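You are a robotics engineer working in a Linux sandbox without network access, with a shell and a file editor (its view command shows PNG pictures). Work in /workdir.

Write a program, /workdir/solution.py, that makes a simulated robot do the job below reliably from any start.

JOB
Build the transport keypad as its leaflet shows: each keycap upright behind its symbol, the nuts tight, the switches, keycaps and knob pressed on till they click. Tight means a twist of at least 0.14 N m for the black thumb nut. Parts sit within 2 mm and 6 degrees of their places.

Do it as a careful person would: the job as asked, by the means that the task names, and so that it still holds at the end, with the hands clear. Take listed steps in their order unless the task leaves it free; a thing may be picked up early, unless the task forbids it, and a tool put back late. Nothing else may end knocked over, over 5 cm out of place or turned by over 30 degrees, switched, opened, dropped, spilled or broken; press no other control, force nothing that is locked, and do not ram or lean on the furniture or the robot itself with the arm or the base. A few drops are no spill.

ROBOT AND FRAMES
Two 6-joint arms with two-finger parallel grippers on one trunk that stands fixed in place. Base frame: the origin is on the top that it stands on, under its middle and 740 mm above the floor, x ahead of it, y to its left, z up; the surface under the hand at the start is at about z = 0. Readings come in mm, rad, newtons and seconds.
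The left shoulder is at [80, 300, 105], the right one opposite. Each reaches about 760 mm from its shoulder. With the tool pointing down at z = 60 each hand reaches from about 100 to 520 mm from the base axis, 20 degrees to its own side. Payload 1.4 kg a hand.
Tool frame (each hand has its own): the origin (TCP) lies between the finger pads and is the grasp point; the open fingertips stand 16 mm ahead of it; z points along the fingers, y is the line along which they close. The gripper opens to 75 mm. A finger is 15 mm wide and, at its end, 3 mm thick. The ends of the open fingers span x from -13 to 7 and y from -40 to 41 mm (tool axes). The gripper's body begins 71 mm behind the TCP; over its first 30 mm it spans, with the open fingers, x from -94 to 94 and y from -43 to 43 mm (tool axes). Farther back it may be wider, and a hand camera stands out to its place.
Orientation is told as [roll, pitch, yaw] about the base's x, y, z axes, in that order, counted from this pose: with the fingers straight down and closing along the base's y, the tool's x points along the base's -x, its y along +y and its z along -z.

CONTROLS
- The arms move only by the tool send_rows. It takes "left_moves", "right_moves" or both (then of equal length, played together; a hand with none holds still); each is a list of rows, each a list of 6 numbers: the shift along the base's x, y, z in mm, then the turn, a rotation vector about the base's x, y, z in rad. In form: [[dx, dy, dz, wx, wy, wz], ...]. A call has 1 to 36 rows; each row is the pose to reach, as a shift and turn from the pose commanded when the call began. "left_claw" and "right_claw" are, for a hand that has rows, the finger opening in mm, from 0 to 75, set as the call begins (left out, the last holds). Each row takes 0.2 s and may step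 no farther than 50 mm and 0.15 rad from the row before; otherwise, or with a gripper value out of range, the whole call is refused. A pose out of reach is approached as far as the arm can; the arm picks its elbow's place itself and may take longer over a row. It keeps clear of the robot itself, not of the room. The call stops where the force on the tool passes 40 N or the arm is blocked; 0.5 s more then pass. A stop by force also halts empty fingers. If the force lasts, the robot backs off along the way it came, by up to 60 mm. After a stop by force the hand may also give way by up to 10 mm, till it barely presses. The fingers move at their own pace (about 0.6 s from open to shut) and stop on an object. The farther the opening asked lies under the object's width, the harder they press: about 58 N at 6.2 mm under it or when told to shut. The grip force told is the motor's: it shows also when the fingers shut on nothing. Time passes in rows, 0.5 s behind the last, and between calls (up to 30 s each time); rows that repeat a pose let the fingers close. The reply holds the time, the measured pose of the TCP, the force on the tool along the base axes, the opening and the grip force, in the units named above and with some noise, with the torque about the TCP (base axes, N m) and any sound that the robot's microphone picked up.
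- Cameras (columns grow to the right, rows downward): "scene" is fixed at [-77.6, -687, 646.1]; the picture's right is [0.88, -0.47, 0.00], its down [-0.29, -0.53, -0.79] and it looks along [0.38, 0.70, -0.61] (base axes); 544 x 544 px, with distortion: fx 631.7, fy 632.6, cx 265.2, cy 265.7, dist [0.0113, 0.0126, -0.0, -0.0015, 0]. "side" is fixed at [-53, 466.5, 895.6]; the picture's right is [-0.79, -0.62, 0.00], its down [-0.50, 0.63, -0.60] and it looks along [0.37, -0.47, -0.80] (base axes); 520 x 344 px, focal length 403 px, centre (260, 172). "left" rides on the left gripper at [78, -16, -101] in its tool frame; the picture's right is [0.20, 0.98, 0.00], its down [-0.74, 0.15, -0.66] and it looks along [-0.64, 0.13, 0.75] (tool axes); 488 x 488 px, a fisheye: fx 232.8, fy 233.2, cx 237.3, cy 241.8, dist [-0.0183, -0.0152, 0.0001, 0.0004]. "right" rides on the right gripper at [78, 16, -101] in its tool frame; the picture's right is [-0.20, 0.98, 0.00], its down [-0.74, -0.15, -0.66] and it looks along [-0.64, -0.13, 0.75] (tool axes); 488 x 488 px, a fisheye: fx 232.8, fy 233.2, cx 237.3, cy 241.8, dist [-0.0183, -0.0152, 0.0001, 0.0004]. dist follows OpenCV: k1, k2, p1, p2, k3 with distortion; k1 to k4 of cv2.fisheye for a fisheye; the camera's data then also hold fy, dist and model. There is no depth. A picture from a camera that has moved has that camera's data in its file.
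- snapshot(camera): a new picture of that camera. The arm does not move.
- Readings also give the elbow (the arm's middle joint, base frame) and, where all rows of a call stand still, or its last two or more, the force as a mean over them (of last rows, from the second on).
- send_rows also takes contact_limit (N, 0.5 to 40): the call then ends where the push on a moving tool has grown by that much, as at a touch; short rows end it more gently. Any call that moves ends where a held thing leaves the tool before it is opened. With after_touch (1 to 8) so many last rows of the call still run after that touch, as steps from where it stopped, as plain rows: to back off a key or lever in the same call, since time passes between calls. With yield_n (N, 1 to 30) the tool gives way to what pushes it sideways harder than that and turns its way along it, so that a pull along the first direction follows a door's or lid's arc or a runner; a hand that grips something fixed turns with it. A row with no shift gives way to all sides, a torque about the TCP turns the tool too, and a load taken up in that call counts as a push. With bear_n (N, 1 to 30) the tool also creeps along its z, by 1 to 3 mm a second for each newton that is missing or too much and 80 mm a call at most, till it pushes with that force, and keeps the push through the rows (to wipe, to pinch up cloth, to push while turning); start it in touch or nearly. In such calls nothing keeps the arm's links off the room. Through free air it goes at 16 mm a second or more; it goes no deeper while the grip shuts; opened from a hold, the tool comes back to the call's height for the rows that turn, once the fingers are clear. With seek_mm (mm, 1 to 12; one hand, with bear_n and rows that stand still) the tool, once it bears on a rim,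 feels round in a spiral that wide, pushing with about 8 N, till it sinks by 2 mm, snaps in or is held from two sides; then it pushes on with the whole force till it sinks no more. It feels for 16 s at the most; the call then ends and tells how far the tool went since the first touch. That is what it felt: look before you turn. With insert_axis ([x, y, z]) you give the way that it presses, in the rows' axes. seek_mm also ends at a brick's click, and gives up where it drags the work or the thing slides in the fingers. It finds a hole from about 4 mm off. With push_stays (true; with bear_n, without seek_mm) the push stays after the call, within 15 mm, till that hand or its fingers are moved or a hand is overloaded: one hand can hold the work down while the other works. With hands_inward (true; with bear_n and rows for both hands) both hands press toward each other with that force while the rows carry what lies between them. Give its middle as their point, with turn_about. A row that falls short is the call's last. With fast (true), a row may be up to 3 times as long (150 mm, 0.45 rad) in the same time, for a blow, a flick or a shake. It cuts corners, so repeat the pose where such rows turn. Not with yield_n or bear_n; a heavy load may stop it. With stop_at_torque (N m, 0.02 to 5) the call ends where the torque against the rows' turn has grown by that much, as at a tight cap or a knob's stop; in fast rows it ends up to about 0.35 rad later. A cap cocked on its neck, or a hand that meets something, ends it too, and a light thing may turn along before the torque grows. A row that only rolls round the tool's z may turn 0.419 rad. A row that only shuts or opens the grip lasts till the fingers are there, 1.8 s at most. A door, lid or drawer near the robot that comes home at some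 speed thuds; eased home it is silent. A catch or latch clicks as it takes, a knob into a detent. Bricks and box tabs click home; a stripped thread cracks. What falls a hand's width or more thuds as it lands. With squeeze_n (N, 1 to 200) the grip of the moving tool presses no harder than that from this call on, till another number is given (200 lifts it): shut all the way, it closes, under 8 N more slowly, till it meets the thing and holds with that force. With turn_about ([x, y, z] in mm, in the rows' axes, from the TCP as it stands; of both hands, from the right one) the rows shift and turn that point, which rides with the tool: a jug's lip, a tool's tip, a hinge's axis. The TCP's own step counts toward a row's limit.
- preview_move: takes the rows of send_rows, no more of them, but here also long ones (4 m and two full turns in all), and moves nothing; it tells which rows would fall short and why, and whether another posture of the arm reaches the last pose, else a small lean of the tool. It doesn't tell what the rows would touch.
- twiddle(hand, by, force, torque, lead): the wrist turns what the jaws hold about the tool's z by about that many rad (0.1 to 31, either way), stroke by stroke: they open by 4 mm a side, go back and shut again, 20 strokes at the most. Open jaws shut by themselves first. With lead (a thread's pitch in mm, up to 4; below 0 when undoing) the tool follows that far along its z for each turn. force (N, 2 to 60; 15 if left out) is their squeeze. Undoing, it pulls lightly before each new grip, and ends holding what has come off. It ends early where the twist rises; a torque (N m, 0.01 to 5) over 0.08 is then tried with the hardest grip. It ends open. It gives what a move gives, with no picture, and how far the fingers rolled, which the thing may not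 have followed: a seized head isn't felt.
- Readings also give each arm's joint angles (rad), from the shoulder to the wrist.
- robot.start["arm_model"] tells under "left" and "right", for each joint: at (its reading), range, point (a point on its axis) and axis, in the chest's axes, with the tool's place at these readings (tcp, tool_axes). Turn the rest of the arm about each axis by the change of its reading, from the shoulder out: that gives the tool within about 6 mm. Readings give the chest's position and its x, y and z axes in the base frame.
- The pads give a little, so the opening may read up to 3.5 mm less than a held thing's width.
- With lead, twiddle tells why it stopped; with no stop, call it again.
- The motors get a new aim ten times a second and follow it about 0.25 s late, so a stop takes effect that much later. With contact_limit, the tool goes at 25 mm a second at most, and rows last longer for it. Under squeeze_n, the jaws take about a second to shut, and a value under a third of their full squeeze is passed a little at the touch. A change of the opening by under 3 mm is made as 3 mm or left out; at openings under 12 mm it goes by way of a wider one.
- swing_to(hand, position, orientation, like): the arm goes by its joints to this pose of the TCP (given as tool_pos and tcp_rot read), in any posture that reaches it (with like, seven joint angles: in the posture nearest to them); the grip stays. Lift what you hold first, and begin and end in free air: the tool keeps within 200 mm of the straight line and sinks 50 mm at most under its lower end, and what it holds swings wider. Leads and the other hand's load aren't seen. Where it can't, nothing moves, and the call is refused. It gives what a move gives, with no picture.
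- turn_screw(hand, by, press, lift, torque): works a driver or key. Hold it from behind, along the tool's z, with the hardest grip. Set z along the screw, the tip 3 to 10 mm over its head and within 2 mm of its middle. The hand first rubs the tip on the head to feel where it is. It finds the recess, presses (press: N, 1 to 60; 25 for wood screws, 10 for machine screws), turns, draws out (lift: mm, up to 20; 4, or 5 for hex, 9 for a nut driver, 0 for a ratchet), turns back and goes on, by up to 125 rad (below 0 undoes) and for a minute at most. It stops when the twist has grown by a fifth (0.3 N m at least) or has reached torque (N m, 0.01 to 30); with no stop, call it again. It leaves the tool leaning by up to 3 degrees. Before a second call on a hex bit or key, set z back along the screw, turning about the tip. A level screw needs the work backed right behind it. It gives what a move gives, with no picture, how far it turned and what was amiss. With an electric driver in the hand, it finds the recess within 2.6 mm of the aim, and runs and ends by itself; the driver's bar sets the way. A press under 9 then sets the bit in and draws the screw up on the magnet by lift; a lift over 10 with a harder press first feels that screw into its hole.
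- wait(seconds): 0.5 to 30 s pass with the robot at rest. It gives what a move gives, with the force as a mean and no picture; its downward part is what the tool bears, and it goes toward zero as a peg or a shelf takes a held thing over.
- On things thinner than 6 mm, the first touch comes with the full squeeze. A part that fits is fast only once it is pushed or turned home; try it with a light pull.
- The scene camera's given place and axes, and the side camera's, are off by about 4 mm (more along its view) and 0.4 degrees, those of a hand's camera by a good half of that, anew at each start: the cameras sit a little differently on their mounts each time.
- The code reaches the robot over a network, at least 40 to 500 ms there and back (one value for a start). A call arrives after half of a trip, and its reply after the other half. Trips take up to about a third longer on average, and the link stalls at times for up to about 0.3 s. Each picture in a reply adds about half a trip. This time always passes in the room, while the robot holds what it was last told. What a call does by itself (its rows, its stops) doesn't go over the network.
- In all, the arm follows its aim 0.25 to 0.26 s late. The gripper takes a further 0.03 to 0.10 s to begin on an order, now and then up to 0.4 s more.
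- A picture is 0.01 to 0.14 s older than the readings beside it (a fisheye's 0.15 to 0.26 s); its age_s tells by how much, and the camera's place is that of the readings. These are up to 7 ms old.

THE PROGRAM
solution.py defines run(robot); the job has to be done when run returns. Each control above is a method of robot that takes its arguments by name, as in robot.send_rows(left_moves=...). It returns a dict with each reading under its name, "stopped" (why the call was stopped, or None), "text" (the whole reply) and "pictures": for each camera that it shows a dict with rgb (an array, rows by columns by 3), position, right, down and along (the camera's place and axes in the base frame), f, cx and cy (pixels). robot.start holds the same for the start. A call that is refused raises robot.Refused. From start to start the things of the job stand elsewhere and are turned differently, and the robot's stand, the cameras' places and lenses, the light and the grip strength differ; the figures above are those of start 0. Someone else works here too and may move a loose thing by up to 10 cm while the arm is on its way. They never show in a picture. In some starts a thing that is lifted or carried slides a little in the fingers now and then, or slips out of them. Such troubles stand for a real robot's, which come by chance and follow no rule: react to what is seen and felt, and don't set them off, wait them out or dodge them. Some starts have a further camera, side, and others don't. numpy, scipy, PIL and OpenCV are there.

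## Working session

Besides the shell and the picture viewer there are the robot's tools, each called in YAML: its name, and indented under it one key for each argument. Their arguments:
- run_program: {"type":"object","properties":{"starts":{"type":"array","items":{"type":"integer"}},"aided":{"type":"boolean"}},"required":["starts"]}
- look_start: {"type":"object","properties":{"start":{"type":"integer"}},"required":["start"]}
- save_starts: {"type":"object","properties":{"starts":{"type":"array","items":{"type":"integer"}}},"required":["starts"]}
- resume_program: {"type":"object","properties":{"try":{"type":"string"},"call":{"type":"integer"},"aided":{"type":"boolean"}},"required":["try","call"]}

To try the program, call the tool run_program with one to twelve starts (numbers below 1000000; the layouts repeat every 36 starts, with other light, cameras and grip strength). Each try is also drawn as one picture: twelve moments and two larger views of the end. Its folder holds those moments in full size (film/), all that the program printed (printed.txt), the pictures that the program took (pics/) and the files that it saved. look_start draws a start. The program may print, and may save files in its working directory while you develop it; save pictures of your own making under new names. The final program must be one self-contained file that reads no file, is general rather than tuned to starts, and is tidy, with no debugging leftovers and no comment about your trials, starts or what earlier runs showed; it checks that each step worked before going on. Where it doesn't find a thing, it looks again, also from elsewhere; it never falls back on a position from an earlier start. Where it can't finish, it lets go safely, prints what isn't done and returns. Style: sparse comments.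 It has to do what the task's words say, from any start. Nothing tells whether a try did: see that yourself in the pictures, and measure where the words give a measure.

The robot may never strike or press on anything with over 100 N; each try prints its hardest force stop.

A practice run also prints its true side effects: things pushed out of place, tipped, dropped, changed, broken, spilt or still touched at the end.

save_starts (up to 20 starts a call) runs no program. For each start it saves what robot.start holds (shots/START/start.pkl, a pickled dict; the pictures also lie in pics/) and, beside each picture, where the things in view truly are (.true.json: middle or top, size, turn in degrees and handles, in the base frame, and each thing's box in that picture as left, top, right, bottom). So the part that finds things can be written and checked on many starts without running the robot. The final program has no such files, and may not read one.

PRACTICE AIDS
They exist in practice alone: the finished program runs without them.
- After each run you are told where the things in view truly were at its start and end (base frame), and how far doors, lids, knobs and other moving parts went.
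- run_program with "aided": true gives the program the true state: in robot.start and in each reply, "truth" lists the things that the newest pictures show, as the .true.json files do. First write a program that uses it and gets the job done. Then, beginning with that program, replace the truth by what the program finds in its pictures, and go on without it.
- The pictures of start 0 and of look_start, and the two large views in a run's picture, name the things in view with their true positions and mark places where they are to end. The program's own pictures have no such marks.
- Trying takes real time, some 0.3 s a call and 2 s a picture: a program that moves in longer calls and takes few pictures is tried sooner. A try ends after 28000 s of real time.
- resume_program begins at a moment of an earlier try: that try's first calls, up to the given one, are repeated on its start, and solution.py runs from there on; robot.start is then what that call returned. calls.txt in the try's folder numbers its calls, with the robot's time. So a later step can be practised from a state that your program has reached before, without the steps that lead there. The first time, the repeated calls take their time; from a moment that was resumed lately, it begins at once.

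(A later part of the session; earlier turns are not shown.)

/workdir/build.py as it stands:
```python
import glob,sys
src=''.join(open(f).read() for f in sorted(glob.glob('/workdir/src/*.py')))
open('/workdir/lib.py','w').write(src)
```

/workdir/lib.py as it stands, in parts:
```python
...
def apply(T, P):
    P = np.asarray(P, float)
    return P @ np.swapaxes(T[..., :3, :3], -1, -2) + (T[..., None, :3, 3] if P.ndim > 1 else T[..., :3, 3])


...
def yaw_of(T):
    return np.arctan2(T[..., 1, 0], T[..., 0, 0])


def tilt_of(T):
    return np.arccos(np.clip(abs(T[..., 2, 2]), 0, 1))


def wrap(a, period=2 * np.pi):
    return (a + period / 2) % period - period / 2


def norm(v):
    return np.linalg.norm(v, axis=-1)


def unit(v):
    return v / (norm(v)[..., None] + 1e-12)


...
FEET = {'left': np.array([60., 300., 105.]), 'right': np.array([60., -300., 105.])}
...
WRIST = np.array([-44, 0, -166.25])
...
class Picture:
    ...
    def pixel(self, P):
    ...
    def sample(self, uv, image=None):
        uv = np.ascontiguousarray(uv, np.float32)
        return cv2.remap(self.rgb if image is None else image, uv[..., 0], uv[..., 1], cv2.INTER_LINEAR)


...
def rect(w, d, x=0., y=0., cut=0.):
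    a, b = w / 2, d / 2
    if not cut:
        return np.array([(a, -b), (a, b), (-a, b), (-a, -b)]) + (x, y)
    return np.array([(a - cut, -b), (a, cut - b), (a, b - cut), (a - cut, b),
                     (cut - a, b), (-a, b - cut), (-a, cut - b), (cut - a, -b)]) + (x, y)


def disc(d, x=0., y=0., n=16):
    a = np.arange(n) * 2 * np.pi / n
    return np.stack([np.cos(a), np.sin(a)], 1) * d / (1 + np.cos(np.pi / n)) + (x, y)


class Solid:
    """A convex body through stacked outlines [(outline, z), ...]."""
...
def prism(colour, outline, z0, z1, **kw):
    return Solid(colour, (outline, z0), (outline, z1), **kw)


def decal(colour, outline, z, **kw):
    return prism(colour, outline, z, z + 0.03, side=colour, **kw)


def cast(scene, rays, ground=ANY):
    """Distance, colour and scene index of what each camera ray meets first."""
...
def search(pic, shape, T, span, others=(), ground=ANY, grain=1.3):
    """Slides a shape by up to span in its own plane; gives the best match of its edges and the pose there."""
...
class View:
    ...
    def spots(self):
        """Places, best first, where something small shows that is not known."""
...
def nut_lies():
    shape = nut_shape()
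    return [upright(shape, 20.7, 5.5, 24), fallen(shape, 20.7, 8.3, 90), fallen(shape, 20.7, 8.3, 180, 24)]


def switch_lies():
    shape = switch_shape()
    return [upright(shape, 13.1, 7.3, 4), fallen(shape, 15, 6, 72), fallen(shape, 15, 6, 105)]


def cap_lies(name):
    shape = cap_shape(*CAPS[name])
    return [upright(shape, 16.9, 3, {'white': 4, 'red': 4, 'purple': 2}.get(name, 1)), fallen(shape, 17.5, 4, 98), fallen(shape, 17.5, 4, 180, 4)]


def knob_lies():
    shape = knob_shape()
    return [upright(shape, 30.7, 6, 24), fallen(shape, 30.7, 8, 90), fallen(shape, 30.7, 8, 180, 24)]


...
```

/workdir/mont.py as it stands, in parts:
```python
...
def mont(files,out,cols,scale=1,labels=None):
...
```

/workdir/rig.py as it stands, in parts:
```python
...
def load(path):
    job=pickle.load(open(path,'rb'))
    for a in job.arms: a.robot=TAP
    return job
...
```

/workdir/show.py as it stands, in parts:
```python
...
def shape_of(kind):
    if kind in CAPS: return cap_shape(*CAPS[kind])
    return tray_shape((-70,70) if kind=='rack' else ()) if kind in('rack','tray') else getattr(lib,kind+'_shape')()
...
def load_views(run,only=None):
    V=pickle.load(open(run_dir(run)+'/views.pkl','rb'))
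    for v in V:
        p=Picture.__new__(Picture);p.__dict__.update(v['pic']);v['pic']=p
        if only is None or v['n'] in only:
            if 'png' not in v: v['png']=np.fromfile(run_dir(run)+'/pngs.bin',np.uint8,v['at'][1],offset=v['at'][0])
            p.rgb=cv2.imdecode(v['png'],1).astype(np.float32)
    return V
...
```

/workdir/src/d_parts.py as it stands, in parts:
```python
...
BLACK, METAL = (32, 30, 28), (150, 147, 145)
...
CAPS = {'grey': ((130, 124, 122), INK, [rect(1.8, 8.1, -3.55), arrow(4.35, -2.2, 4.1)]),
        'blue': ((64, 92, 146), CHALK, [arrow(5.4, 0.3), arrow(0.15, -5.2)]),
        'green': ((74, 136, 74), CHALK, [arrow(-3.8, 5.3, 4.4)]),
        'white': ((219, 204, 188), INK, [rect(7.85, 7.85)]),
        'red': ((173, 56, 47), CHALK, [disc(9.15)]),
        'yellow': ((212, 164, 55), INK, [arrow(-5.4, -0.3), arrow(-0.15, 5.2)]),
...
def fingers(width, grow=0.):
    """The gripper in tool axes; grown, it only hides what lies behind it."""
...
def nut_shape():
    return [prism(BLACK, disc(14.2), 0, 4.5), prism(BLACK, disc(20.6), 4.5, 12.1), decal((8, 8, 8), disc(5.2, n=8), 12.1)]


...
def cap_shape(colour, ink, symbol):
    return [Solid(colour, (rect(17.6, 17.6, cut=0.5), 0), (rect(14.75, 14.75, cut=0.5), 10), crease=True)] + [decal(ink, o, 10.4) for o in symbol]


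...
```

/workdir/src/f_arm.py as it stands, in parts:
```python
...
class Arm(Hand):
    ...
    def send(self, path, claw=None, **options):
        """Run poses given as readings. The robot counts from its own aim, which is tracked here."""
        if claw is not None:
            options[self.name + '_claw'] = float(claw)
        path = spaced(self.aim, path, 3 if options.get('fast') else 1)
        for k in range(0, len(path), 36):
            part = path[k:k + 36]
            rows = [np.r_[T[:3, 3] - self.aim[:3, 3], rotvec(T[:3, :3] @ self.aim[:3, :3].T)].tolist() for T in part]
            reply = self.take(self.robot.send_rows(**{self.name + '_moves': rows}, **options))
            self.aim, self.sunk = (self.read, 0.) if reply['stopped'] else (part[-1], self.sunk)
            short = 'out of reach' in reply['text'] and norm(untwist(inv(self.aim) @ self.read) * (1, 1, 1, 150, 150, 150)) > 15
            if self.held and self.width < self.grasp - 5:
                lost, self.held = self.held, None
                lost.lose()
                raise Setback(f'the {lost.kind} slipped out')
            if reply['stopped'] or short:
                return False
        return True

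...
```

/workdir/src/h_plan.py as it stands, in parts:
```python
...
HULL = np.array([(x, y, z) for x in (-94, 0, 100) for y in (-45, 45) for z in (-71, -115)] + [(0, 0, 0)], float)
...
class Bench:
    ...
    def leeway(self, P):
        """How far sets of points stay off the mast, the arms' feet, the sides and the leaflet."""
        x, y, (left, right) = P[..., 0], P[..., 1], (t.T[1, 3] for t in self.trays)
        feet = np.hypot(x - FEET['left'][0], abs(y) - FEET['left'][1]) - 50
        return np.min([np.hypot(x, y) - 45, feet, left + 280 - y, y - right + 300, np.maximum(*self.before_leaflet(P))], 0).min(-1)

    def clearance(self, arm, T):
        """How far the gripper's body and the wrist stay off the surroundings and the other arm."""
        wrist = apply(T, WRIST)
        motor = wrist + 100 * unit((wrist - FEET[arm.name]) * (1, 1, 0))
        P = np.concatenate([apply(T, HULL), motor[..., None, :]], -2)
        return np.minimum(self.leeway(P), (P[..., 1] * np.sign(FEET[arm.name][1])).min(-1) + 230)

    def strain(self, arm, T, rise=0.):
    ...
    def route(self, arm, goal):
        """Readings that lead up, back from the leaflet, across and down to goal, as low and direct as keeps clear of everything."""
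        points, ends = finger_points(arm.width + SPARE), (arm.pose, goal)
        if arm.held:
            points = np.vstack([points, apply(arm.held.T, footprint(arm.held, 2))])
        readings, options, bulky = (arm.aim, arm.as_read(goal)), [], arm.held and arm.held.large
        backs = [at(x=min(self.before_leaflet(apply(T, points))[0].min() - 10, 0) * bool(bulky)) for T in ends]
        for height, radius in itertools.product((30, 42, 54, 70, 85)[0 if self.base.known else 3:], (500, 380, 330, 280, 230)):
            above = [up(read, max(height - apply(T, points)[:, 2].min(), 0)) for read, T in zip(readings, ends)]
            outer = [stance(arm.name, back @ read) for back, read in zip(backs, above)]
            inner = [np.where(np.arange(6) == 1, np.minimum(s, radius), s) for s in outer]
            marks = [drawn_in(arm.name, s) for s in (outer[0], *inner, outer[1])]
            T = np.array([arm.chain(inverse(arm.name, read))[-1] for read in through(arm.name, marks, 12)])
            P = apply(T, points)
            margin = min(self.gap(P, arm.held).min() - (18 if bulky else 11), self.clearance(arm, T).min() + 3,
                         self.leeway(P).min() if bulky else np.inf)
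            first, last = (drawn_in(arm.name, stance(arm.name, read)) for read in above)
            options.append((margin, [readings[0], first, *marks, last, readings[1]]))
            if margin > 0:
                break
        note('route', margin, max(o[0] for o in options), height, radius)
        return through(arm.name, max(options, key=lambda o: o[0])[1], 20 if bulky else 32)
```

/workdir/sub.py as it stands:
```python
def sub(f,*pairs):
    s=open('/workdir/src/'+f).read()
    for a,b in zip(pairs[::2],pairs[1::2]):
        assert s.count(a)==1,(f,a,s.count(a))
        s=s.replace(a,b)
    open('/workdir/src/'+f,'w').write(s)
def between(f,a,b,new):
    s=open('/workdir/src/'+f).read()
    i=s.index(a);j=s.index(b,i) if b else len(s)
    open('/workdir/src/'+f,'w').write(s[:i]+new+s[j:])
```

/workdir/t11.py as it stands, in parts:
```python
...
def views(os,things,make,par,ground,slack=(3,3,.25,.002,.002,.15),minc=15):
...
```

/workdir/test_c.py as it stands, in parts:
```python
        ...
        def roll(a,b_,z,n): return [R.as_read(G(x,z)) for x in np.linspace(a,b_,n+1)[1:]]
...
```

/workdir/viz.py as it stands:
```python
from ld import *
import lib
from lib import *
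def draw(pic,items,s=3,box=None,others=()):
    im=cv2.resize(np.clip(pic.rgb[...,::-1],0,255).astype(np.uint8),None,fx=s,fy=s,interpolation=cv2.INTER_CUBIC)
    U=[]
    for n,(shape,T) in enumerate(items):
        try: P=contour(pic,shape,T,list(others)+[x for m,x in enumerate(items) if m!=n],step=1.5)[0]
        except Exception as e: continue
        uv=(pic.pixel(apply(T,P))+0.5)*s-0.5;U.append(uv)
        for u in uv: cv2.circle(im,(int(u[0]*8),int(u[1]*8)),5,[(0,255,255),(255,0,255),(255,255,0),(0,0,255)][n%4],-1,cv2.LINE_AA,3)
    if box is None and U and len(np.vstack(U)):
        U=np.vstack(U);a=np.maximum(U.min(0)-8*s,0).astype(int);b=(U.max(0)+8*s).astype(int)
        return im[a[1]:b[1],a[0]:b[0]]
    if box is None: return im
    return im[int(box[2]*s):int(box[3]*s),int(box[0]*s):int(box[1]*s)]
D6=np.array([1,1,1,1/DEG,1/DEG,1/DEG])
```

```bash
cd /workdir && python3 - <<'E'
from sub import *
sub('f_arm.py',"""            self.aim, self.sunk = (self.read, 0.) if reply['stopped'] else (part[-1], self.sunk)
""","""            stopped = reply['stopped'] or "robot's body" in reply['text']
            self.aim, self.sunk = (self.read, 0.) if stopped else (part[-1], self.sunk)
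""","if reply['stopped'] or short:","if stopped or short:")
sub('h_plan.py','''        """How far the gripper's body and the wrist stay off the surroundings and the other arm."""
        wrist = apply(T, WRIST)
        motor = wrist + 100 * unit((wrist - FEET[arm.name]) * (1, 1, 0))
        P = np.concatenate([apply(T, HULL), motor[..., None, :]], -2)
        return np.minimum(self.leeway(P), (P[..., 1] * np.sign(FEET[arm.name][1])).min(-1) + 230)
''','''        """How far the gripper's body and the wrist stay off the surroundings, the other arm and their own."""
        wrist = apply(T, WRIST)
        out = (wrist - FEET[arm.name]) * (1, 1, 0)
        P = np.concatenate([apply(T, HULL), (wrist + 100 * unit(out))[..., None, :]], -2)
        return np.min([self.leeway(P), (P[..., 1] * np.sign(FEET[arm.name][1])).min(-1) + 230, norm(out) - 100 - 180 * tilt_of(T)], 0)
''',"""        for height, radius in itertools.product((30, 42, 54, 70, 85)[0 if self.base.known else 3:], (500, 380, 330, 280, 230)):""",
"""        reaches = (0, 500), (0, 380), (0, 330), (0, 280), (0, 230), (260, 260)
        for height, radius in itertools.product((30, 42, 54, 70, 85)[0 if self.base.known else 3:], reaches):""",
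"np.minimum(s, radius), s)","np.clip(s, *radius), s)")
E
python3 build.py; cat > t44.py <<'E'
from show import *
ims=[];lab=[];D=[]
for d in sorted(glob.glob('runs/02[23]_*')):
    run=d[5:8]+':'+d.split('start')[1]
    V=pickle.load(open(d+'/views.pkl','rb'));ns=[v['n'] for v in V if 'truth' in v]
    for v in load_views(run,ns):
        if 'truth' in v:
            t=v['truth'];kind=v['kind'];ok=kind in t['name']
            D.append((run,v['n'],kind,t if ok else None))
            P=apply(inv(v['C']),np.array(t['centre'],float))
            if not ok: continue
            u=v['pic'].pixel(P).astype(int);im=np.pad(v['pic'].rgb,((60,60),(60,60),(0,0)))[max(u[1]+15,0):u[1]+105,max(u[0]+15,0):u[0]+105,::-1]
            if im.shape[:2]==(90,90) and (t['tilt']>0) and norm(P)<220: ims.append(np.clip(im*1.2,0,255).astype(np.uint8));lab.append(f"{run[2:]} {v['n']} {t['tilt']}")
print(len(D),len(ims));pickle.dump(D,open('t44.pkl','wb'))
mont(ims[:60],'v/a.png',10,1.7,lab)
E
python3 t44.py
```

```text
111 78
```

View /workdir/v/a.png

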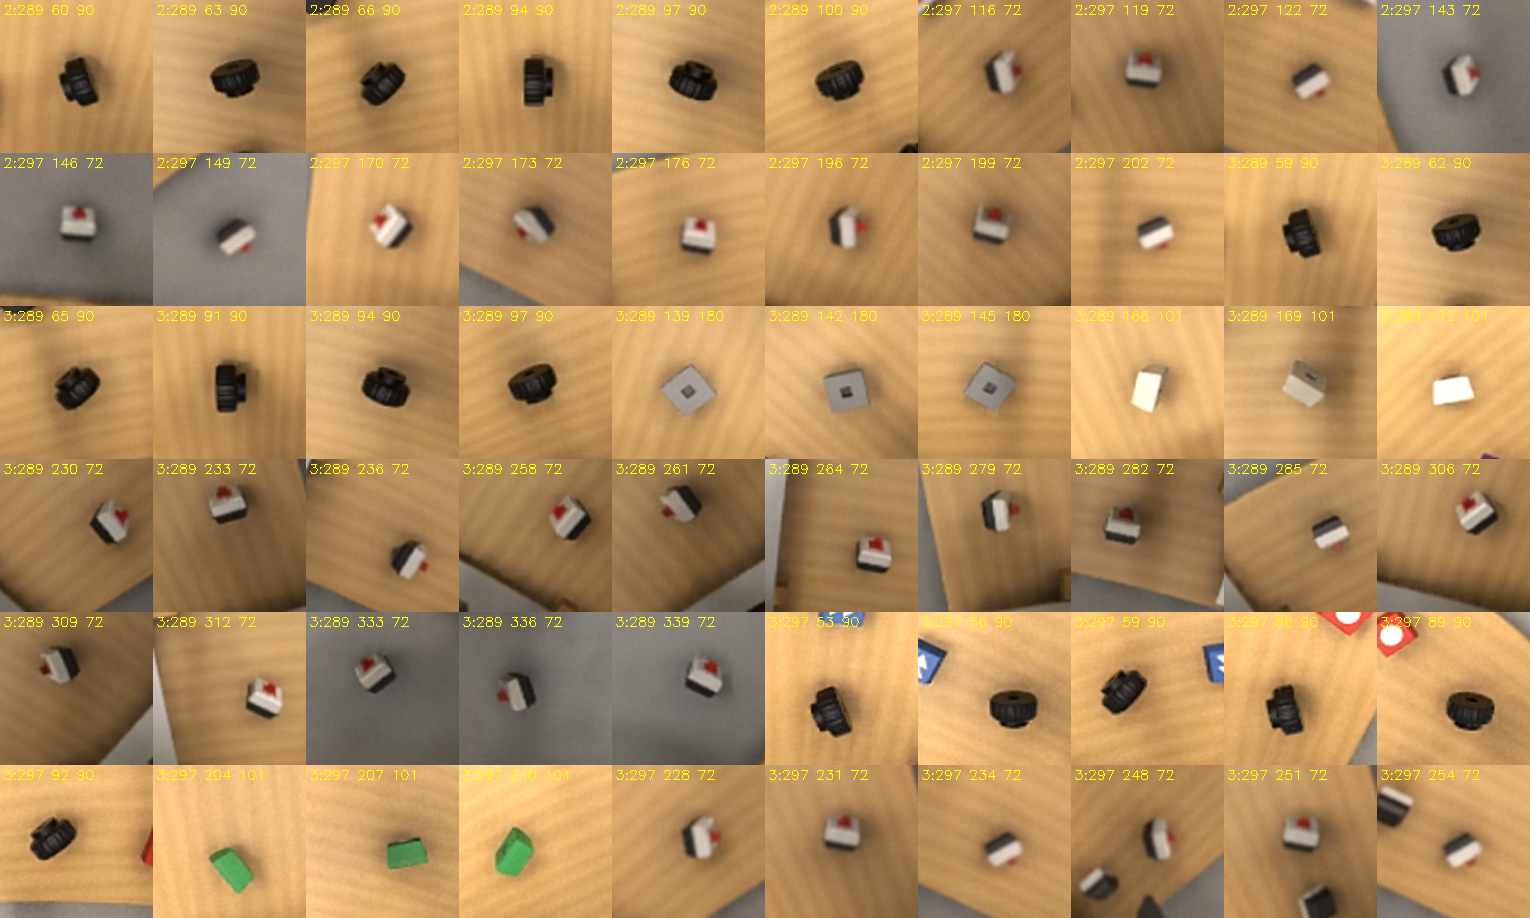

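```bash
cd /workdir && python3 - <<'E'
from sub import *
sub('d_parts.py',"""prism(BLACK, disc(20.6), 4.5, 12.1), decal((8, 8, 8), disc(5.2, n=8), 12.1)]""",
"""prism(BLACK, disc(20.6), 4.5, 12.1)] + [decal((8, 8, 8), disc(5.2, n=8), z) for z in (-0.03, 12.1)]""",
"""    return [Solid(colour, (rect(17.6, 17.6, cut=0.5), 0), (rect(14.75, 14.75, cut=0.5), 10), crease=True)] + [decal(ink, o, 10.4) for o in symbol]""",
"""    return [Solid(colour, (rect(17.6, 17.6, cut=0.5), 0), (rect(14.75, 14.75, cut=0.5), 10), crease=True),
            decal(0.6 * np.array(colour), rect(4.2, 4.2), -0.03, weight=0.5)] + [decal(ink, o, 10.4) for o in symbol]""")
E
python3 build.py; cat > t45.py <<'E'
# offline harness for fallen parts
from show import *
import time,types
cv2.setNumThreads(1)
LIES={'nut':nut_lies(),'switch':switch_lies(),'knob':knob_lies(),**{k:cap_lies(k) for k in CAPS}}
class Off(View):
    def __init__(s,v,skip=None):
        s.pic=v['pic'];s.C=v['C'];s.arm=types.SimpleNamespace(width=v['width'],lens=v['lens'],cast=v['cast'])
        s.sc=[(fingers(v['width'],1.2),inv(v['lens']))]+[(shape_of(k),T) for k,T in v['all'] if k in('rack','tray','base','board','plate')]
    camera=property(lambda s:s.C)
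    def scene(s,*w): return s.sc
def data():
    try: return pickle.load(open('t45.pkl','rb'))
    except Exception: pass
    D=pickle.load(open('t44.pkl','rb'));out=[]
    for run in sorted({d[0] for d in D}):
        dd=[d for d in D if d[0]==run]
        V={v['n']:v for v in load_views(run,[d[1] for d in dd]) if 'truth' in v}
        for _,n,kind,t in dd:
            v=V[n];v.pop('png',0);out.append((run,n,kind,t,v))
    pickle.dump(out,open('t45.pkl','wb'));return out
if __name__=='__main__':
    for run,n,kind,t,v in data():
        o=Off(v);S=o.spots()
        if t:
            c=np.array(t['centre']);d=norm(S[:,:2]-c[:2]) if len(S) else np.array([999])
            print(run,n,kind,t['tilt'],'rank',d.argmin(),'d%.0f'%d.min(),'dist%.0f'%norm(c-o.C[:3,3]),end=' | ')
E
python3 t45.py
```

```text
022:289 60 nut 90 rank 3 d3 dist180 | 022:289 63 nut 90 rank 3 d2 dist189 | 022:289 66 nut 90 rank 4 d4 dist189 | 022:289 94 nut 90 rank 3 d3 dist182 | 022:289 97 nut 90 rank 3 d2 dist188 | 022:289 100 nut 90 rank 5 d4 dist189 | 022:297 72 nut 0 rank 0 d12 dist193 | 022:297 75 nut 0 rank 1 d12 dist180 | 022:297 78 nut 0 rank 1 d12 dist184 | 022:297 116 switch 72 rank 1 d4 dist183 | 022:297 119 switch 72 rank 0 d2 dist185 | 022:297 122 switch 72 rank 2 d3 dist186 | 022:297 143 switch 72 rank 5 d5 dist188 | 022:297 146 switch 72 rank 4 d4 dist185 | 022:297 149 switch 72 rank 5 d3 dist186 | 022:297 170 switch 72 rank 2 d5 dist180 | 022:297 173 switch 72 rank 0 d4 dist185 | 022:297 176 switch 72 rank 0 d5 dist185 | 022:297 196 switch 72 rank 3 d3 dist185 | 022:297 199 switch 72 rank 2 d2 dist185 | 022:297 202 switch 72 rank 4 d3 dist186 | 023:289 59 nut 90 rank 3 d4 dist181 | 023:289 62 nut 90 rank 2 d1 dist191 | 023:289 65 nut 90 rank 4 d2 dist190 | 023:289 91 nut 90 rank 1 d2 dist180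 | 023:289 94 nut 90 rank 3 d4 dist190 | 023:289 97 nut 90 rank 6 d2 dist189 | 023:289 139 grey 180 rank 5 d4 dist182 | 023:289 142 grey 180 rank 2 d4 dist188 | 023:289 145 grey 180 rank 2 d1 dist189 | 023:289 166 white 101 rank 6 d2 dist182 | 023:289 169 white 101 rank 6 d4 dist189 | 023:289 172 white 101 rank 4 d3 dist189 | 023:289 230 switch 72 rank 1 d17 dist182 | 023:289 233 switch 72 rank 4 d15 dist184 | 023:289 236 switch 72 rank 3 d15 dist185 | 023:289 258 switch 72 rank 1 d17 dist182 | 023:289 261 switch 72 rank 5 d16 dist184 | 023:289 264 switch 72 rank 4 d17 dist185 | 023:289 279 switch 72 rank 4 d13 dist186 | 023:289 282 switch 72 rank 1 d11 dist185 | 023:289 285 switch 72 rank 2 d12 dist184 | 023:289 306 switch 72 rank 2 d15 dist183 | 023:289 309 switch 72 rank 3 d15 dist185 | 023:289 312 switch 72 rank 2 d16 dist185 | 023:289 333 switch 72 rank 7 d11 dist191 | 023:289 336 switch 72 rank 5 d7 dist185 | 023:289 339 switch 72 rank 5 d9 dist185 | 023:297 53 nut 90 rank 4 d12 dist172 | 023:297 56 nut 90 rank 1 d14 dist186 | 023:297 59 nut 90 rank 6 d11 dist185 | 023:297 86 nut 90 rank 3 d13 dist173 | 023:297 89 nut 90 rank 3 d14 dist185 | 023:297 92 nut 90 rank 3 d14 dist186 | 023:297 204 green 101 rank 5 d11 dist176 | 023:297 207 green 101 rank 5 d11 dist185 | 023:297 210 green 101 rank 3 d12 dist185 | 023:297 228 switch 72 rank 0 d4 dist180 | 023:297 231 switch 72 rank 0 d4 dist184 | 023:297 234 switch 72 rank 2 d5 dist186 | 023:297 248 switch 72 rank 1 d5 dist201 | 023:297 251 switch 72 rank 2 d4 dist184 | 023:297 254 switch 72 rank 3 d5 dist186 | 023:297 275 switch 72 rank 1 d5 dist180 | 023:297 278 switch 72 rank 0 d5 dist185 | 023:297 281 switch 72 rank 1 d6 dist186 | 023:297 295 switch 72 rank 3 d3 dist183 | 023:297 298 switch 72 rank 3 d2 dist185 | 023:297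 301 switch 72 rank 3 d3 dist185 | 023:301 62 nut 90 rank 2 d10 dist178 | 023:301 65 nut 90 rank 3 d10 dist182 | 023:301 68 nut 90 rank 3 d11 dist183 | 023:301 82 nut 90 rank 3 d10 dist182 | 023:301 85 nut 90 rank 2 d11 dist184 | 023:301 88 nut 90 rank 4 d9 dist184 | 023:301 164 grey 101 rank 6 d10 dist181 | 023:301 167 grey 101 rank 4 d9 dist183 | 023:301 170 grey 101 rank 7 d9 dist183 | 023:301 184 white 0 rank 5 d11 dist186 | 023:301 187 white 0 rank 4 d11 dist182 | 023:301 190 white 0 rank 5 d13 dist183 | 023:301 233 blue 101 rank 4 d10 dist180 | 023:301 236 blue 101 rank 6 d10 dist183 | 023:301 239 blue 101 rank 5 d10 dist184 | 
```

```bash
cd /workdir && cat > t46.py <<'E'
from t45 import *
def patch(o,lie,T,P0):
    """mismatch over a fixed patch round the spot"""
    c=apply(inv(o.camera),P0);u=o.pic.pixel(c);r=17*o.pic.f[0]/norm(c)
    steps=np.linspace(-r,r,33);uv=u+np.stack(np.meshgrid(steps,steps),-1)
    seen=o.pic.sample(uv);_,colour,owner=cast([(lie.shape,inv(o.camera)@T),(fingers(o.arm.width,1.2),inv(o.arm.lens))],o.pic.ray(uv).reshape(-1,3))
    owner=owner.reshape(33,33);colour=colour.reshape(33,33,3)
    ground=np.median(np.vstack([seen[0],seen[-1],seen[:,0],seen[:,-1]]),0)
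    return seen,colour,owner,ground
def hyps(o,lie,x,y,z):
    others=o.scene();T=at(x,y,z);period=2*np.pi/lie.turns
    yaws=np.arange(0,period-0.01,np.pi/8)
    ms=[search(o.pic,lie.shape,Z,6,others,TABLE) for Z in inv(o.camera)@T@at(yaw=yaws)]
    sc=np.array([m[0] for m in ms]);out=[]
    peaks=[k for k in np.argsort(-sc) if sc[k]>=np.roll(sc,1)[k] and sc[k]>=np.roll(sc,-1)[k]][:4]
    for k in peaks:
        f=Fit(o.pic,lie.shape,ms[k][1],(3,3,1,.01,.01,.2),others,TABLE,(3,2,2));P=o.camera@f.T
        out.append(dict(search=sc[k],score=f.score,count=f.count,P=P,patch=patch(o,lie,P,(x,y,z+8))))
    return out
if __name__=='__main__':
    R=[]
    for run,n,kind,t,v in data():
        o=Off(v);S=o.spots();t0=time.time()
        c=np.array(t['centre']) if t else apply(o.C@inv(v['lens']),(25,0,75))
        if not len(S): continue
        x,y,_=S[norm(S[:,:2]-c[:2]).argmin()];z=8*(c[2]>11)
        H=[dict(h,lie=i) for i,l in enumerate(LIES[kind]) for h in hyps(o,l,x,y,z)]
        R.append((run,n,kind,t,v['cast'],H))
        H.sort(key=lambda h:-h['score'])
        print(run,n,kind,t and (t['tilt'],t['yaw']),'%.1fs'%(time.time()-t0),*['L%d y%.0f %.2f/%d'%(h['lie'],yaw_of(h['P'])/DEG,h['score'],h['count'])+' |' for h in H[:3]])
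    pickle.dump(R,open('t46.pkl','wb'))
E
python3 t46.py
```

```text
022:289 60 nut (90, 31.0) 0.1s L1 y119 0.76/25 | L0 y-2 0.50/21 | L1 y170 0.47/18 |
022:289 63 nut (90, 31.0) 0.1s L1 y118 0.72/27 | L0 y-1 0.56/22 | L1 y-148 0.53/19 |
022:289 66 nut (90, 31.0) 0.1s L1 y122 0.66/28 | L1 y-46 0.47/15 | L1 y-116 0.42/15 |
022:289 94 nut (90, 180.0) 0.1s L1 y-91 0.82/26 | L1 y90 0.66/20 | L0 y-4 0.42/17 |
022:289 97 nut (90, 180.0) 0.1s L1 y-89 0.69/30 | L1 y72 0.45/16 | L1 y127 0.41/15 |
022:289 100 nut (90, 180.0) 0.1s L1 y-92 0.76/29 | L1 y90 0.53/23 | L0 y1 0.51/20 |
022:289 120 knob None 0.1s L1 y-88 0.63/18 | L1 y85 0.60/25 | L1 y160 0.36/17 |
022:289 123 knob None 0.1s L1 y-88 0.37/12 | L1 y49 0.27/11 | L2 y0 0.26/9 |
022:289 126 knob None 0.1s L1 y-6 0.42/12 | L1 y140 0.28/8 | L2 y1 0.26/9 |
022:297 72 nut (0, 179.0) 0.1s L0 y-1 0.85/33 | L1 y173 0.71/26 | L1 y-18 0.69/30 |
022:297 75 nut (0, 179.0) 0.1s L0 y-3 0.90/38 | L1 y44 0.55/20 | L1 y-109 0.52/19 |
022:297 78 nut (0, 179.0) 0.1s L0 y3 0.92/38 | L1 y-49 0.60/20 | L1 y40 0.58/26 |
022:297 116 switch (72, -30.0) 0.2s L1 y155 0.55/27 | L2 y147 0.52/17 | L2 y93 0.47/16 |
022:297 119 switch (72, -30.0) 0.2s L1 y-29 0.68/23 | L2 y-31 0.62/18 | L1 y154 0.47/26 |
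022:297 122 switch (72, -30.0) 0.2s L2 y150 0.71/20 | L1 y150 0.61/18 | L2 y-35 0.50/24 |
022:297 143 switch (72, 0.0) 0.2s L1 y-175 0.61/25 | L2 y1 0.49/14 | L2 y-178 0.48/15 |
022:297 146 switch (72, 0.0) 0.1s L1 y0 0.67/22 | L2 y0 0.62/18 | L1 y-175 0.62/24 |
022:297 149 switch (72, 0.0) 0.1s L1 y-180 0.65/23 | L2 y115 0.45/14 | L2 y158 0.40/11 |
022:297 170 switch (72, 63.0) 0.2s L1 y-121 0.50/30 | L1 y67 0.46/19 | L2 y142 0.43/14 |
022:297 173 switch (72, 63.0) 0.1s L2 y-101 0.51/16 | L1 y-116 0.50/21 | L2 y61 0.40/12 |
022:297 176 switch (72, 63.0) 0.2s L0 y68 0.53/49 | L2 y-22 0.49/16 | L1 y-114 0.49/29 |
022:297 196 switch (72, -59.0) 0.2s L2 y117 0.51/15 | L1 y124 0.50/23 | L2 y-57 0.42/12 |
022:297 199 switch (72, -59.0) 0.1s L2 y-57 0.65/19 | L1 y-57 0.64/23 | L2 y125 0.57/28 |
022:297 202 switch (72, -59.0) 0.1s L2 y121 0.68/20 | L1 y121 0.64/18 | L2 y-27 0.51/16 |
023:289 59 nut (90, 30.0) 0.1s L1 y120 0.77/24 | L2 y4 0.47/18 | L1 y169 0.47/18 |
023:289 62 nut (90, 30.0) 0.1s L1 y118 0.76/28 | L0 y3 0.56/22 | L1 y-29 0.48/19 |
023:289 65 nut (90, 30.0) 0.1s L1 y122 0.69/27 | L1 y-44 0.48/15 | L1 y-116 0.43/16 |
023:289 91 nut (90, 180.0) 0.1s L1 y-86 0.75/27 | L0 y13 0.51/21 | L1 y114 0.38/13 |
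023:289 94 nut (90, 180.0) 0.1s L1 y-89 0.70/30 | L1 y72 0.48/17 | L1 y-175 0.47/17 |
023:289 97 nut (90, 180.0) 0.1s L1 y-90 0.72/27 | L1 y86 0.54/23 | L2 y-1 0.42/19 |
023:289 117 knob None 0.1s L1 y-89 0.71/20 | L1 y87 0.57/21 | L1 y177 0.44/21 |
023:289 120 knob None 0.1s L1 y-87 0.63/19 | L1 y-3 0.49/14 | L1 y179 0.48/13 |
023:289 123 knob None 0.1s L1 y-177 0.49/20 | L2 y5 0.41/14 | L1 y-115 0.32/15 |
023:289 139 grey (180, 150.0) 0.2s L2 y61 0.60/23 | L0 y-117 0.36/25 | L1 y-114 0.34/18 |
023:289 142 grey (180, 150.0) 0.1s L2 y60 0.66/25 | L1 y151 0.48/21 | L1 y50 0.38/11 |
023:289 145 grey (180, 150.0) 0.1s L2 y60 0.64/24 | L1 y-118 0.53/24 | L1 y-28 0.44/18 |
023:289 166 white (101, -120.0) 0.1s L1 y-122 0.53/16 | L1 y75 0.34/11 | L0 y62 0.21/14 |
023:289 169 white (101, -120.0) 0.1s L1 y-121 0.54/18 | L1 y64 0.44/20 | L2 y-11 0.37/13 |
023:289 172 white (101, -120.0) 0.1s L1 y-122 0.71/31 | L2 y60 0.44/16 | L1 y58 0.39/12 |
023:289 195 purple None 0.1s L1 y-113 0.81/26 | L1 y68 0.53/16 | L1 y169 0.44/21 |
023:289 198 purple None 0.1s L1 y-115 0.93/32 | L1 y166 0.62/26 | L1 y62 0.54/26 |
023:289 201 purple None 0.1s L1 y-114 0.86/41 | L1 y87 0.45/15 | L2 y64 0.43/16 |
023:289 230 switch (72, 88.0) 0.2s L1 y-179 0.60/33 | L2 y-2 0.59/18 | L2 y-170 0.48/15 |
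023:289 233 switch (72, 88.0) 0.2s L2 y-1 0.67/19 | L2 y-173 0.59/18 | L1 y1 0.53/21 |
023:289 236 switch (72, 88.0) 0.1s L1 y179 0.65/25 | L2 y178 0.59/19 | L2 y115 0.40/11 |
023:289 258 switch (72, -2.0) 0.2s L1 y-91 0.59/36 | L1 y92 0.58/23 | L2 y87 0.52/17 |
023:289 261 switch (72, -2.0) 0.2s L1 y-92 0.61/26 | L2 y-79 0.45/14 | L1 y87 0.41/22 |
023:289 264 switch (72, -2.0) 0.2s L2 y90 0.63/20 | L1 y91 0.59/15 | L1 y-88 0.59/35 |
023:289 279 switch (72, -91.0) 0.1s L1 y90 0.61/28 | L2 y93 0.52/17 | L2 y-66 0.43/13 |
023:289 282 switch (72, -91.0) 0.1s L1 y-90 0.71/24 | L2 y-90 0.65/18 | L2 y91 0.64/21 |
023:289 285 switch (72, -91.0) 0.1s L1 y91 0.70/19 | L2 y91 0.67/20 | L2 y-87 0.59/28 |
023:289 306 switch (72, -122.0) 0.2s L1 y-121 0.59/35 | L1 y59 0.58/23 | L2 y-141 0.46/23 |
023:289 309 switch (72, -122.0) 0.1s L1 y-123 0.62/26 | L2 y56 0.43/14 | L2 y-118 0.41/13 |
023:289 312 switch (72, -122.0) 0.2s L1 y-119 0.60/36 | L1 y60 0.60/23 | L2 y60 0.58/18 |
023:289 333 switch (72, -91.0) 0.1s L1 y178 0.72/31 | L1 y-0 0.70/23 | L2 y-177 0.55/16 |
023:289 336 switch (72, -91.0) 0.1s L1 y178 0.73/28 | L2 y166 0.52/15 | L1 y-3 0.47/20 |
023:289 339 switch (72, -91.0) 0.2s L1 y-180 0.67/29 | L1 y-1 0.61/21 | L2 y2 0.53/17 |
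023:297 53 nut (90, 30.0) 0.1s L1 y118 0.63/19 | L1 y169 0.53/21 | L0 y-3 0.51/21 |
023:297 56 nut (90, 30.0) 0.1s L1 y118 0.75/28 | L1 y-25 0.55/22 | L0 y3 0.49/20 |
023:297 59 nut (90, 30.0) 0.1s L1 y119 0.69/25 | L1 y-63 0.48/17 | L0 y-0 0.48/19 |
023:297 86 nut (90, 31.0) 0.1s L1 y120 0.79/28 | L1 y-62 0.56/21 | L1 y173 0.49/19 |
023:297 89 nut (90, 31.0) 0.1s L1 y121 0.82/30 | L0 y-1 0.52/21 | L1 y38 0.47/16 |
023:297 92 nut (90, 31.0) 0.1s L1 y122 0.64/23 | L1 y-39 0.51/18 | L1 y72 0.41/18 |
023:297 112 knob None 0.1s L1 y89 0.81/22 | L1 y-85 0.74/19 | L1 y5 0.48/14 |
023:297 115 knob None 0.1s L1 y-22 0.42/12 | L2 y9 0.41/15 | L1 y17 0.41/15 |
023:297 118 knob None 0.1s L1 y90 0.56/18 | L2 y0 0.44/16 | L1 y155 0.40/15 |
023:297 154 red None 0.1s L2 y59 0.89/34 | L1 y149 0.56/19 | L1 y-112 0.52/24 |
023:297 157 red None 0.1s L2 y61 0.87/34 | L1 y51 0.57/19 | L1 y-124 0.51/16 |
023:297 160 red None 0.1s L2 y60 0.94/36 | L1 y-31 0.61/26 | L1 y-119 0.51/22 |
023:297 178 purple None 0.1s L2 y3 0.79/26 | L1 y-85 0.68/35 | L0 y93 0.62/37 |
023:297 181 purple None 0.1s L2 y4 0.78/31 | L0 y94 0.70/57 | L0 y3 0.68/53 |
023:297 184 purple None 0.1s L2 y4 0.82/27 | L0 y94 0.66/38 | L0 y4 0.65/36 |
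023:297 204 green (101, 121.0) 0.1s L1 y118 0.81/30 | L1 y-73 0.42/14 | L2 y30 0.34/13 |
023:297 207 green (101, 121.0) 0.1s L1 y121 0.88/35 | L1 y-84 0.47/15 | L2 y30 0.45/17 |
023:297 210 green (101, 121.0) 0.1s L1 y118 0.84/28 | L1 y-41 0.47/13 | L2 y17 0.36/13 |
023:297 228 switch (72, -31.0) 0.2s L1 y155 0.54/26 | L2 y152 0.48/16 | L2 y-33 0.42/13 |
023:297 231 switch (72, -31.0) 0.1s L1 y-30 0.68/25 | L2 y-30 0.62/18 | L2 y150 0.51/22 |
023:297 234 switch (72, -31.0) 0.1s L2 y150 0.70/20 | L1 y151 0.64/19 | L2 y-39 0.46/23 |
023:297 248 switch (72, -31.0) 0.2s L2 y16 0.50/15 | L1 y156 0.50/22 | L2 y149 0.49/14 |
023:297 251 switch (72, -31.0) 0.2s L1 y-30 0.67/24 | L2 y-29 0.62/18 | L1 y152 0.51/31 |
023:297 254 switch (72, -31.0) 0.2s L2 y153 0.61/18 | L1 y153 0.60/18 | L2 y-24 0.48/24 |
023:297 275 switch (72, 60.0) 0.2s L1 y-123 0.51/31 | L1 y65 0.48/20 | L2 y141 0.47/15 |
023:297 278 switch (72, 60.0) 0.1s L1 y-123 0.51/22 | L2 y-117 0.47/15 | L2 y68 0.39/12 |
023:297 281 switch (72, 60.0) 0.2s L0 y66 0.56/52 | L2 y-26 0.49/15 | L1 y-120 0.47/28 |
023:297 295 switch (72, -61.0) 0.2s L1 y124 0.50/23 | L2 y115 0.49/15 | L2 y-68 0.43/14 |
023:297 298 switch (72, -61.0) 0.2s L1 y-59 0.63/23 | L2 y122 0.56/28 | L1 y121 0.53/31 |
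023:297 301 switch (72, -61.0) 0.2s L2 y121 0.69/20 | L1 y120 0.66/19 | L2 y-23 0.50/16 |
023:301 62 nut (90, -178.0) 0.1s L1 y-89 0.79/26 | L1 y72 0.39/15 | L0 y6 0.35/14 |
023:301 65 nut (90, -178.0) 0.1s L1 y-88 0.71/31 | L1 y-51 0.43/19 | L1 y75 0.40/15 |
023:301 68 nut (90, -178.0) 0.1s L1 y-84 0.71/27 | L1 y-20 0.44/15 | L1 y105 0.38/16 |
023:301 82 nut (90, -179.0) 0.1s L1 y-88 0.82/27 | L1 y159 0.38/15 | L1 y72 0.36/13 |
023:301 85 nut (90, -179.0) 0.1s L1 y111 0.44/16 | L1 y-30 0.40/15 | L1 y157 0.39/14 |
023:301 88 nut (90, -179.0) 0.1s L1 y-90 0.80/31 | L1 y91 0.48/21 | L0 y-1 0.47/19 |
023:301 115 knob None 0.1s L1 y-57 0.66/20 | L2 y0 0.35/13 | L1 y-112 0.32/13 |
023:301 118 knob None 0.1s L1 y-61 0.58/19 | L0 y-1 0.41/25 | L1 y-141 0.40/12 |
023:301 121 knob None 0.1s L1 y116 0.46/14 | L1 y-154 0.43/18 | L2 y2 0.35/13 |
023:301 138 red None 0.1s L0 y-2 0.48/31 | L1 y-72 0.43/15 | L2 y39 0.36/14 |
023:301 141 red None 0.1s L1 y92 0.60/26 | L1 y-110 0.55/18 | L1 y-68 0.54/18 |
023:301 144 red None 0.1s L1 y92 0.53/17 | L1 y-87 0.53/16 | L1 y173 0.45/13 |
023:301 164 grey (101, 0.0) 0.2s L1 y-91 0.60/18 | L1 y17 0.25/9 | L0 y-172 0.24/19 |
023:301 167 grey (101, 0.0) 0.2s L1 y-90 0.59/19 | L2 y-0 0.31/11 | L1 y-175 0.24/8 |
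023:301 170 grey (101, 0.0) 0.2s L1 y-90 0.45/19 | L2 y-1 0.26/10 | L1 y90 0.24/7 |
023:301 184 white (0, 98.0) 0.1s L0 y7 0.63/41 | L2 y6 0.50/19 | L1 y92 0.44/21 |
023:301 187 white (0, 98.0) 0.1s L0 y7 0.74/48 | L2 y7 0.57/22 | L1 y-8 0.39/14 |
023:301 190 white (0, 98.0) 0.1s L2 y8 0.91/36 | L0 y7 0.58/38 | L1 y-173 0.58/27 |
023:301 213 purple None 0.1s L1 y-118 0.87/26 | L1 y58 0.61/19 | L1 y157 0.43/21 |
023:301 216 purple None 0.1s L1 y-119 0.94/32 | L2 y73 0.53/20 | L1 y161 0.51/19 |
023:301 219 purple None 0.1s L1 y-119 0.68/34 | L2 y61 0.44/17 | L1 y40 0.36/12 |
023:301 233 blue (101, -47.0) 0.1s L1 y42 0.89/28 | L1 y-128 0.55/16 | L2 y22 0.31/12 |
023:301 236 blue (101, -47.0) 0.1s L1 y43 0.93/49 | L2 y43 0.35/13 | L1 y-157 0.33/10 |
023:301 239 blue (101, -47.0) 0.2s L1 y43 0.92/31 | L1 y-139 0.59/30 | L2 y54 0.48/18 |
```

```bash
cd /workdir && cat > t47.py <<'E'
from t45 import *
R={(r[0],r[1]):r for r in pickle.load(open('t46.pkl','rb'))};D={(d[0],d[1]):d for d in data()}
ims=[];lab=[]
for run,n,yaw in(('023:289',230,-179),('023:289',233,-179),('023:289',236,179),('023:289',279,90),('023:289',285,91),('023:289',336,178),('023:289',333,178),('022:297',146,-175)):
    v=D[run,n][4];h=min([h for h in R[run,n][5] if h['lie']==1],key=lambda h:abs(wrap(yaw_of(h['P'])-yaw*DEG)))
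    Z=inv(v['C'])@h['P'];u=v['pic'].pixel(apply(Z,(0,0,8))).astype(int);box=(u[0]-18,u[0]+18,u[1]-18,u[1]+18)
    v['pic'].rgb=v['pic'].rgb*1.3
    ims+=[draw(v['pic'],[],9,box),draw(v['pic'],[(LIES['switch'][1].shape,Z)],9,box)];lab+=[n,n]
mont(ims,'v/a.png',4,1,lab)
E
python3 t47.py
```

```text
(no output)
```

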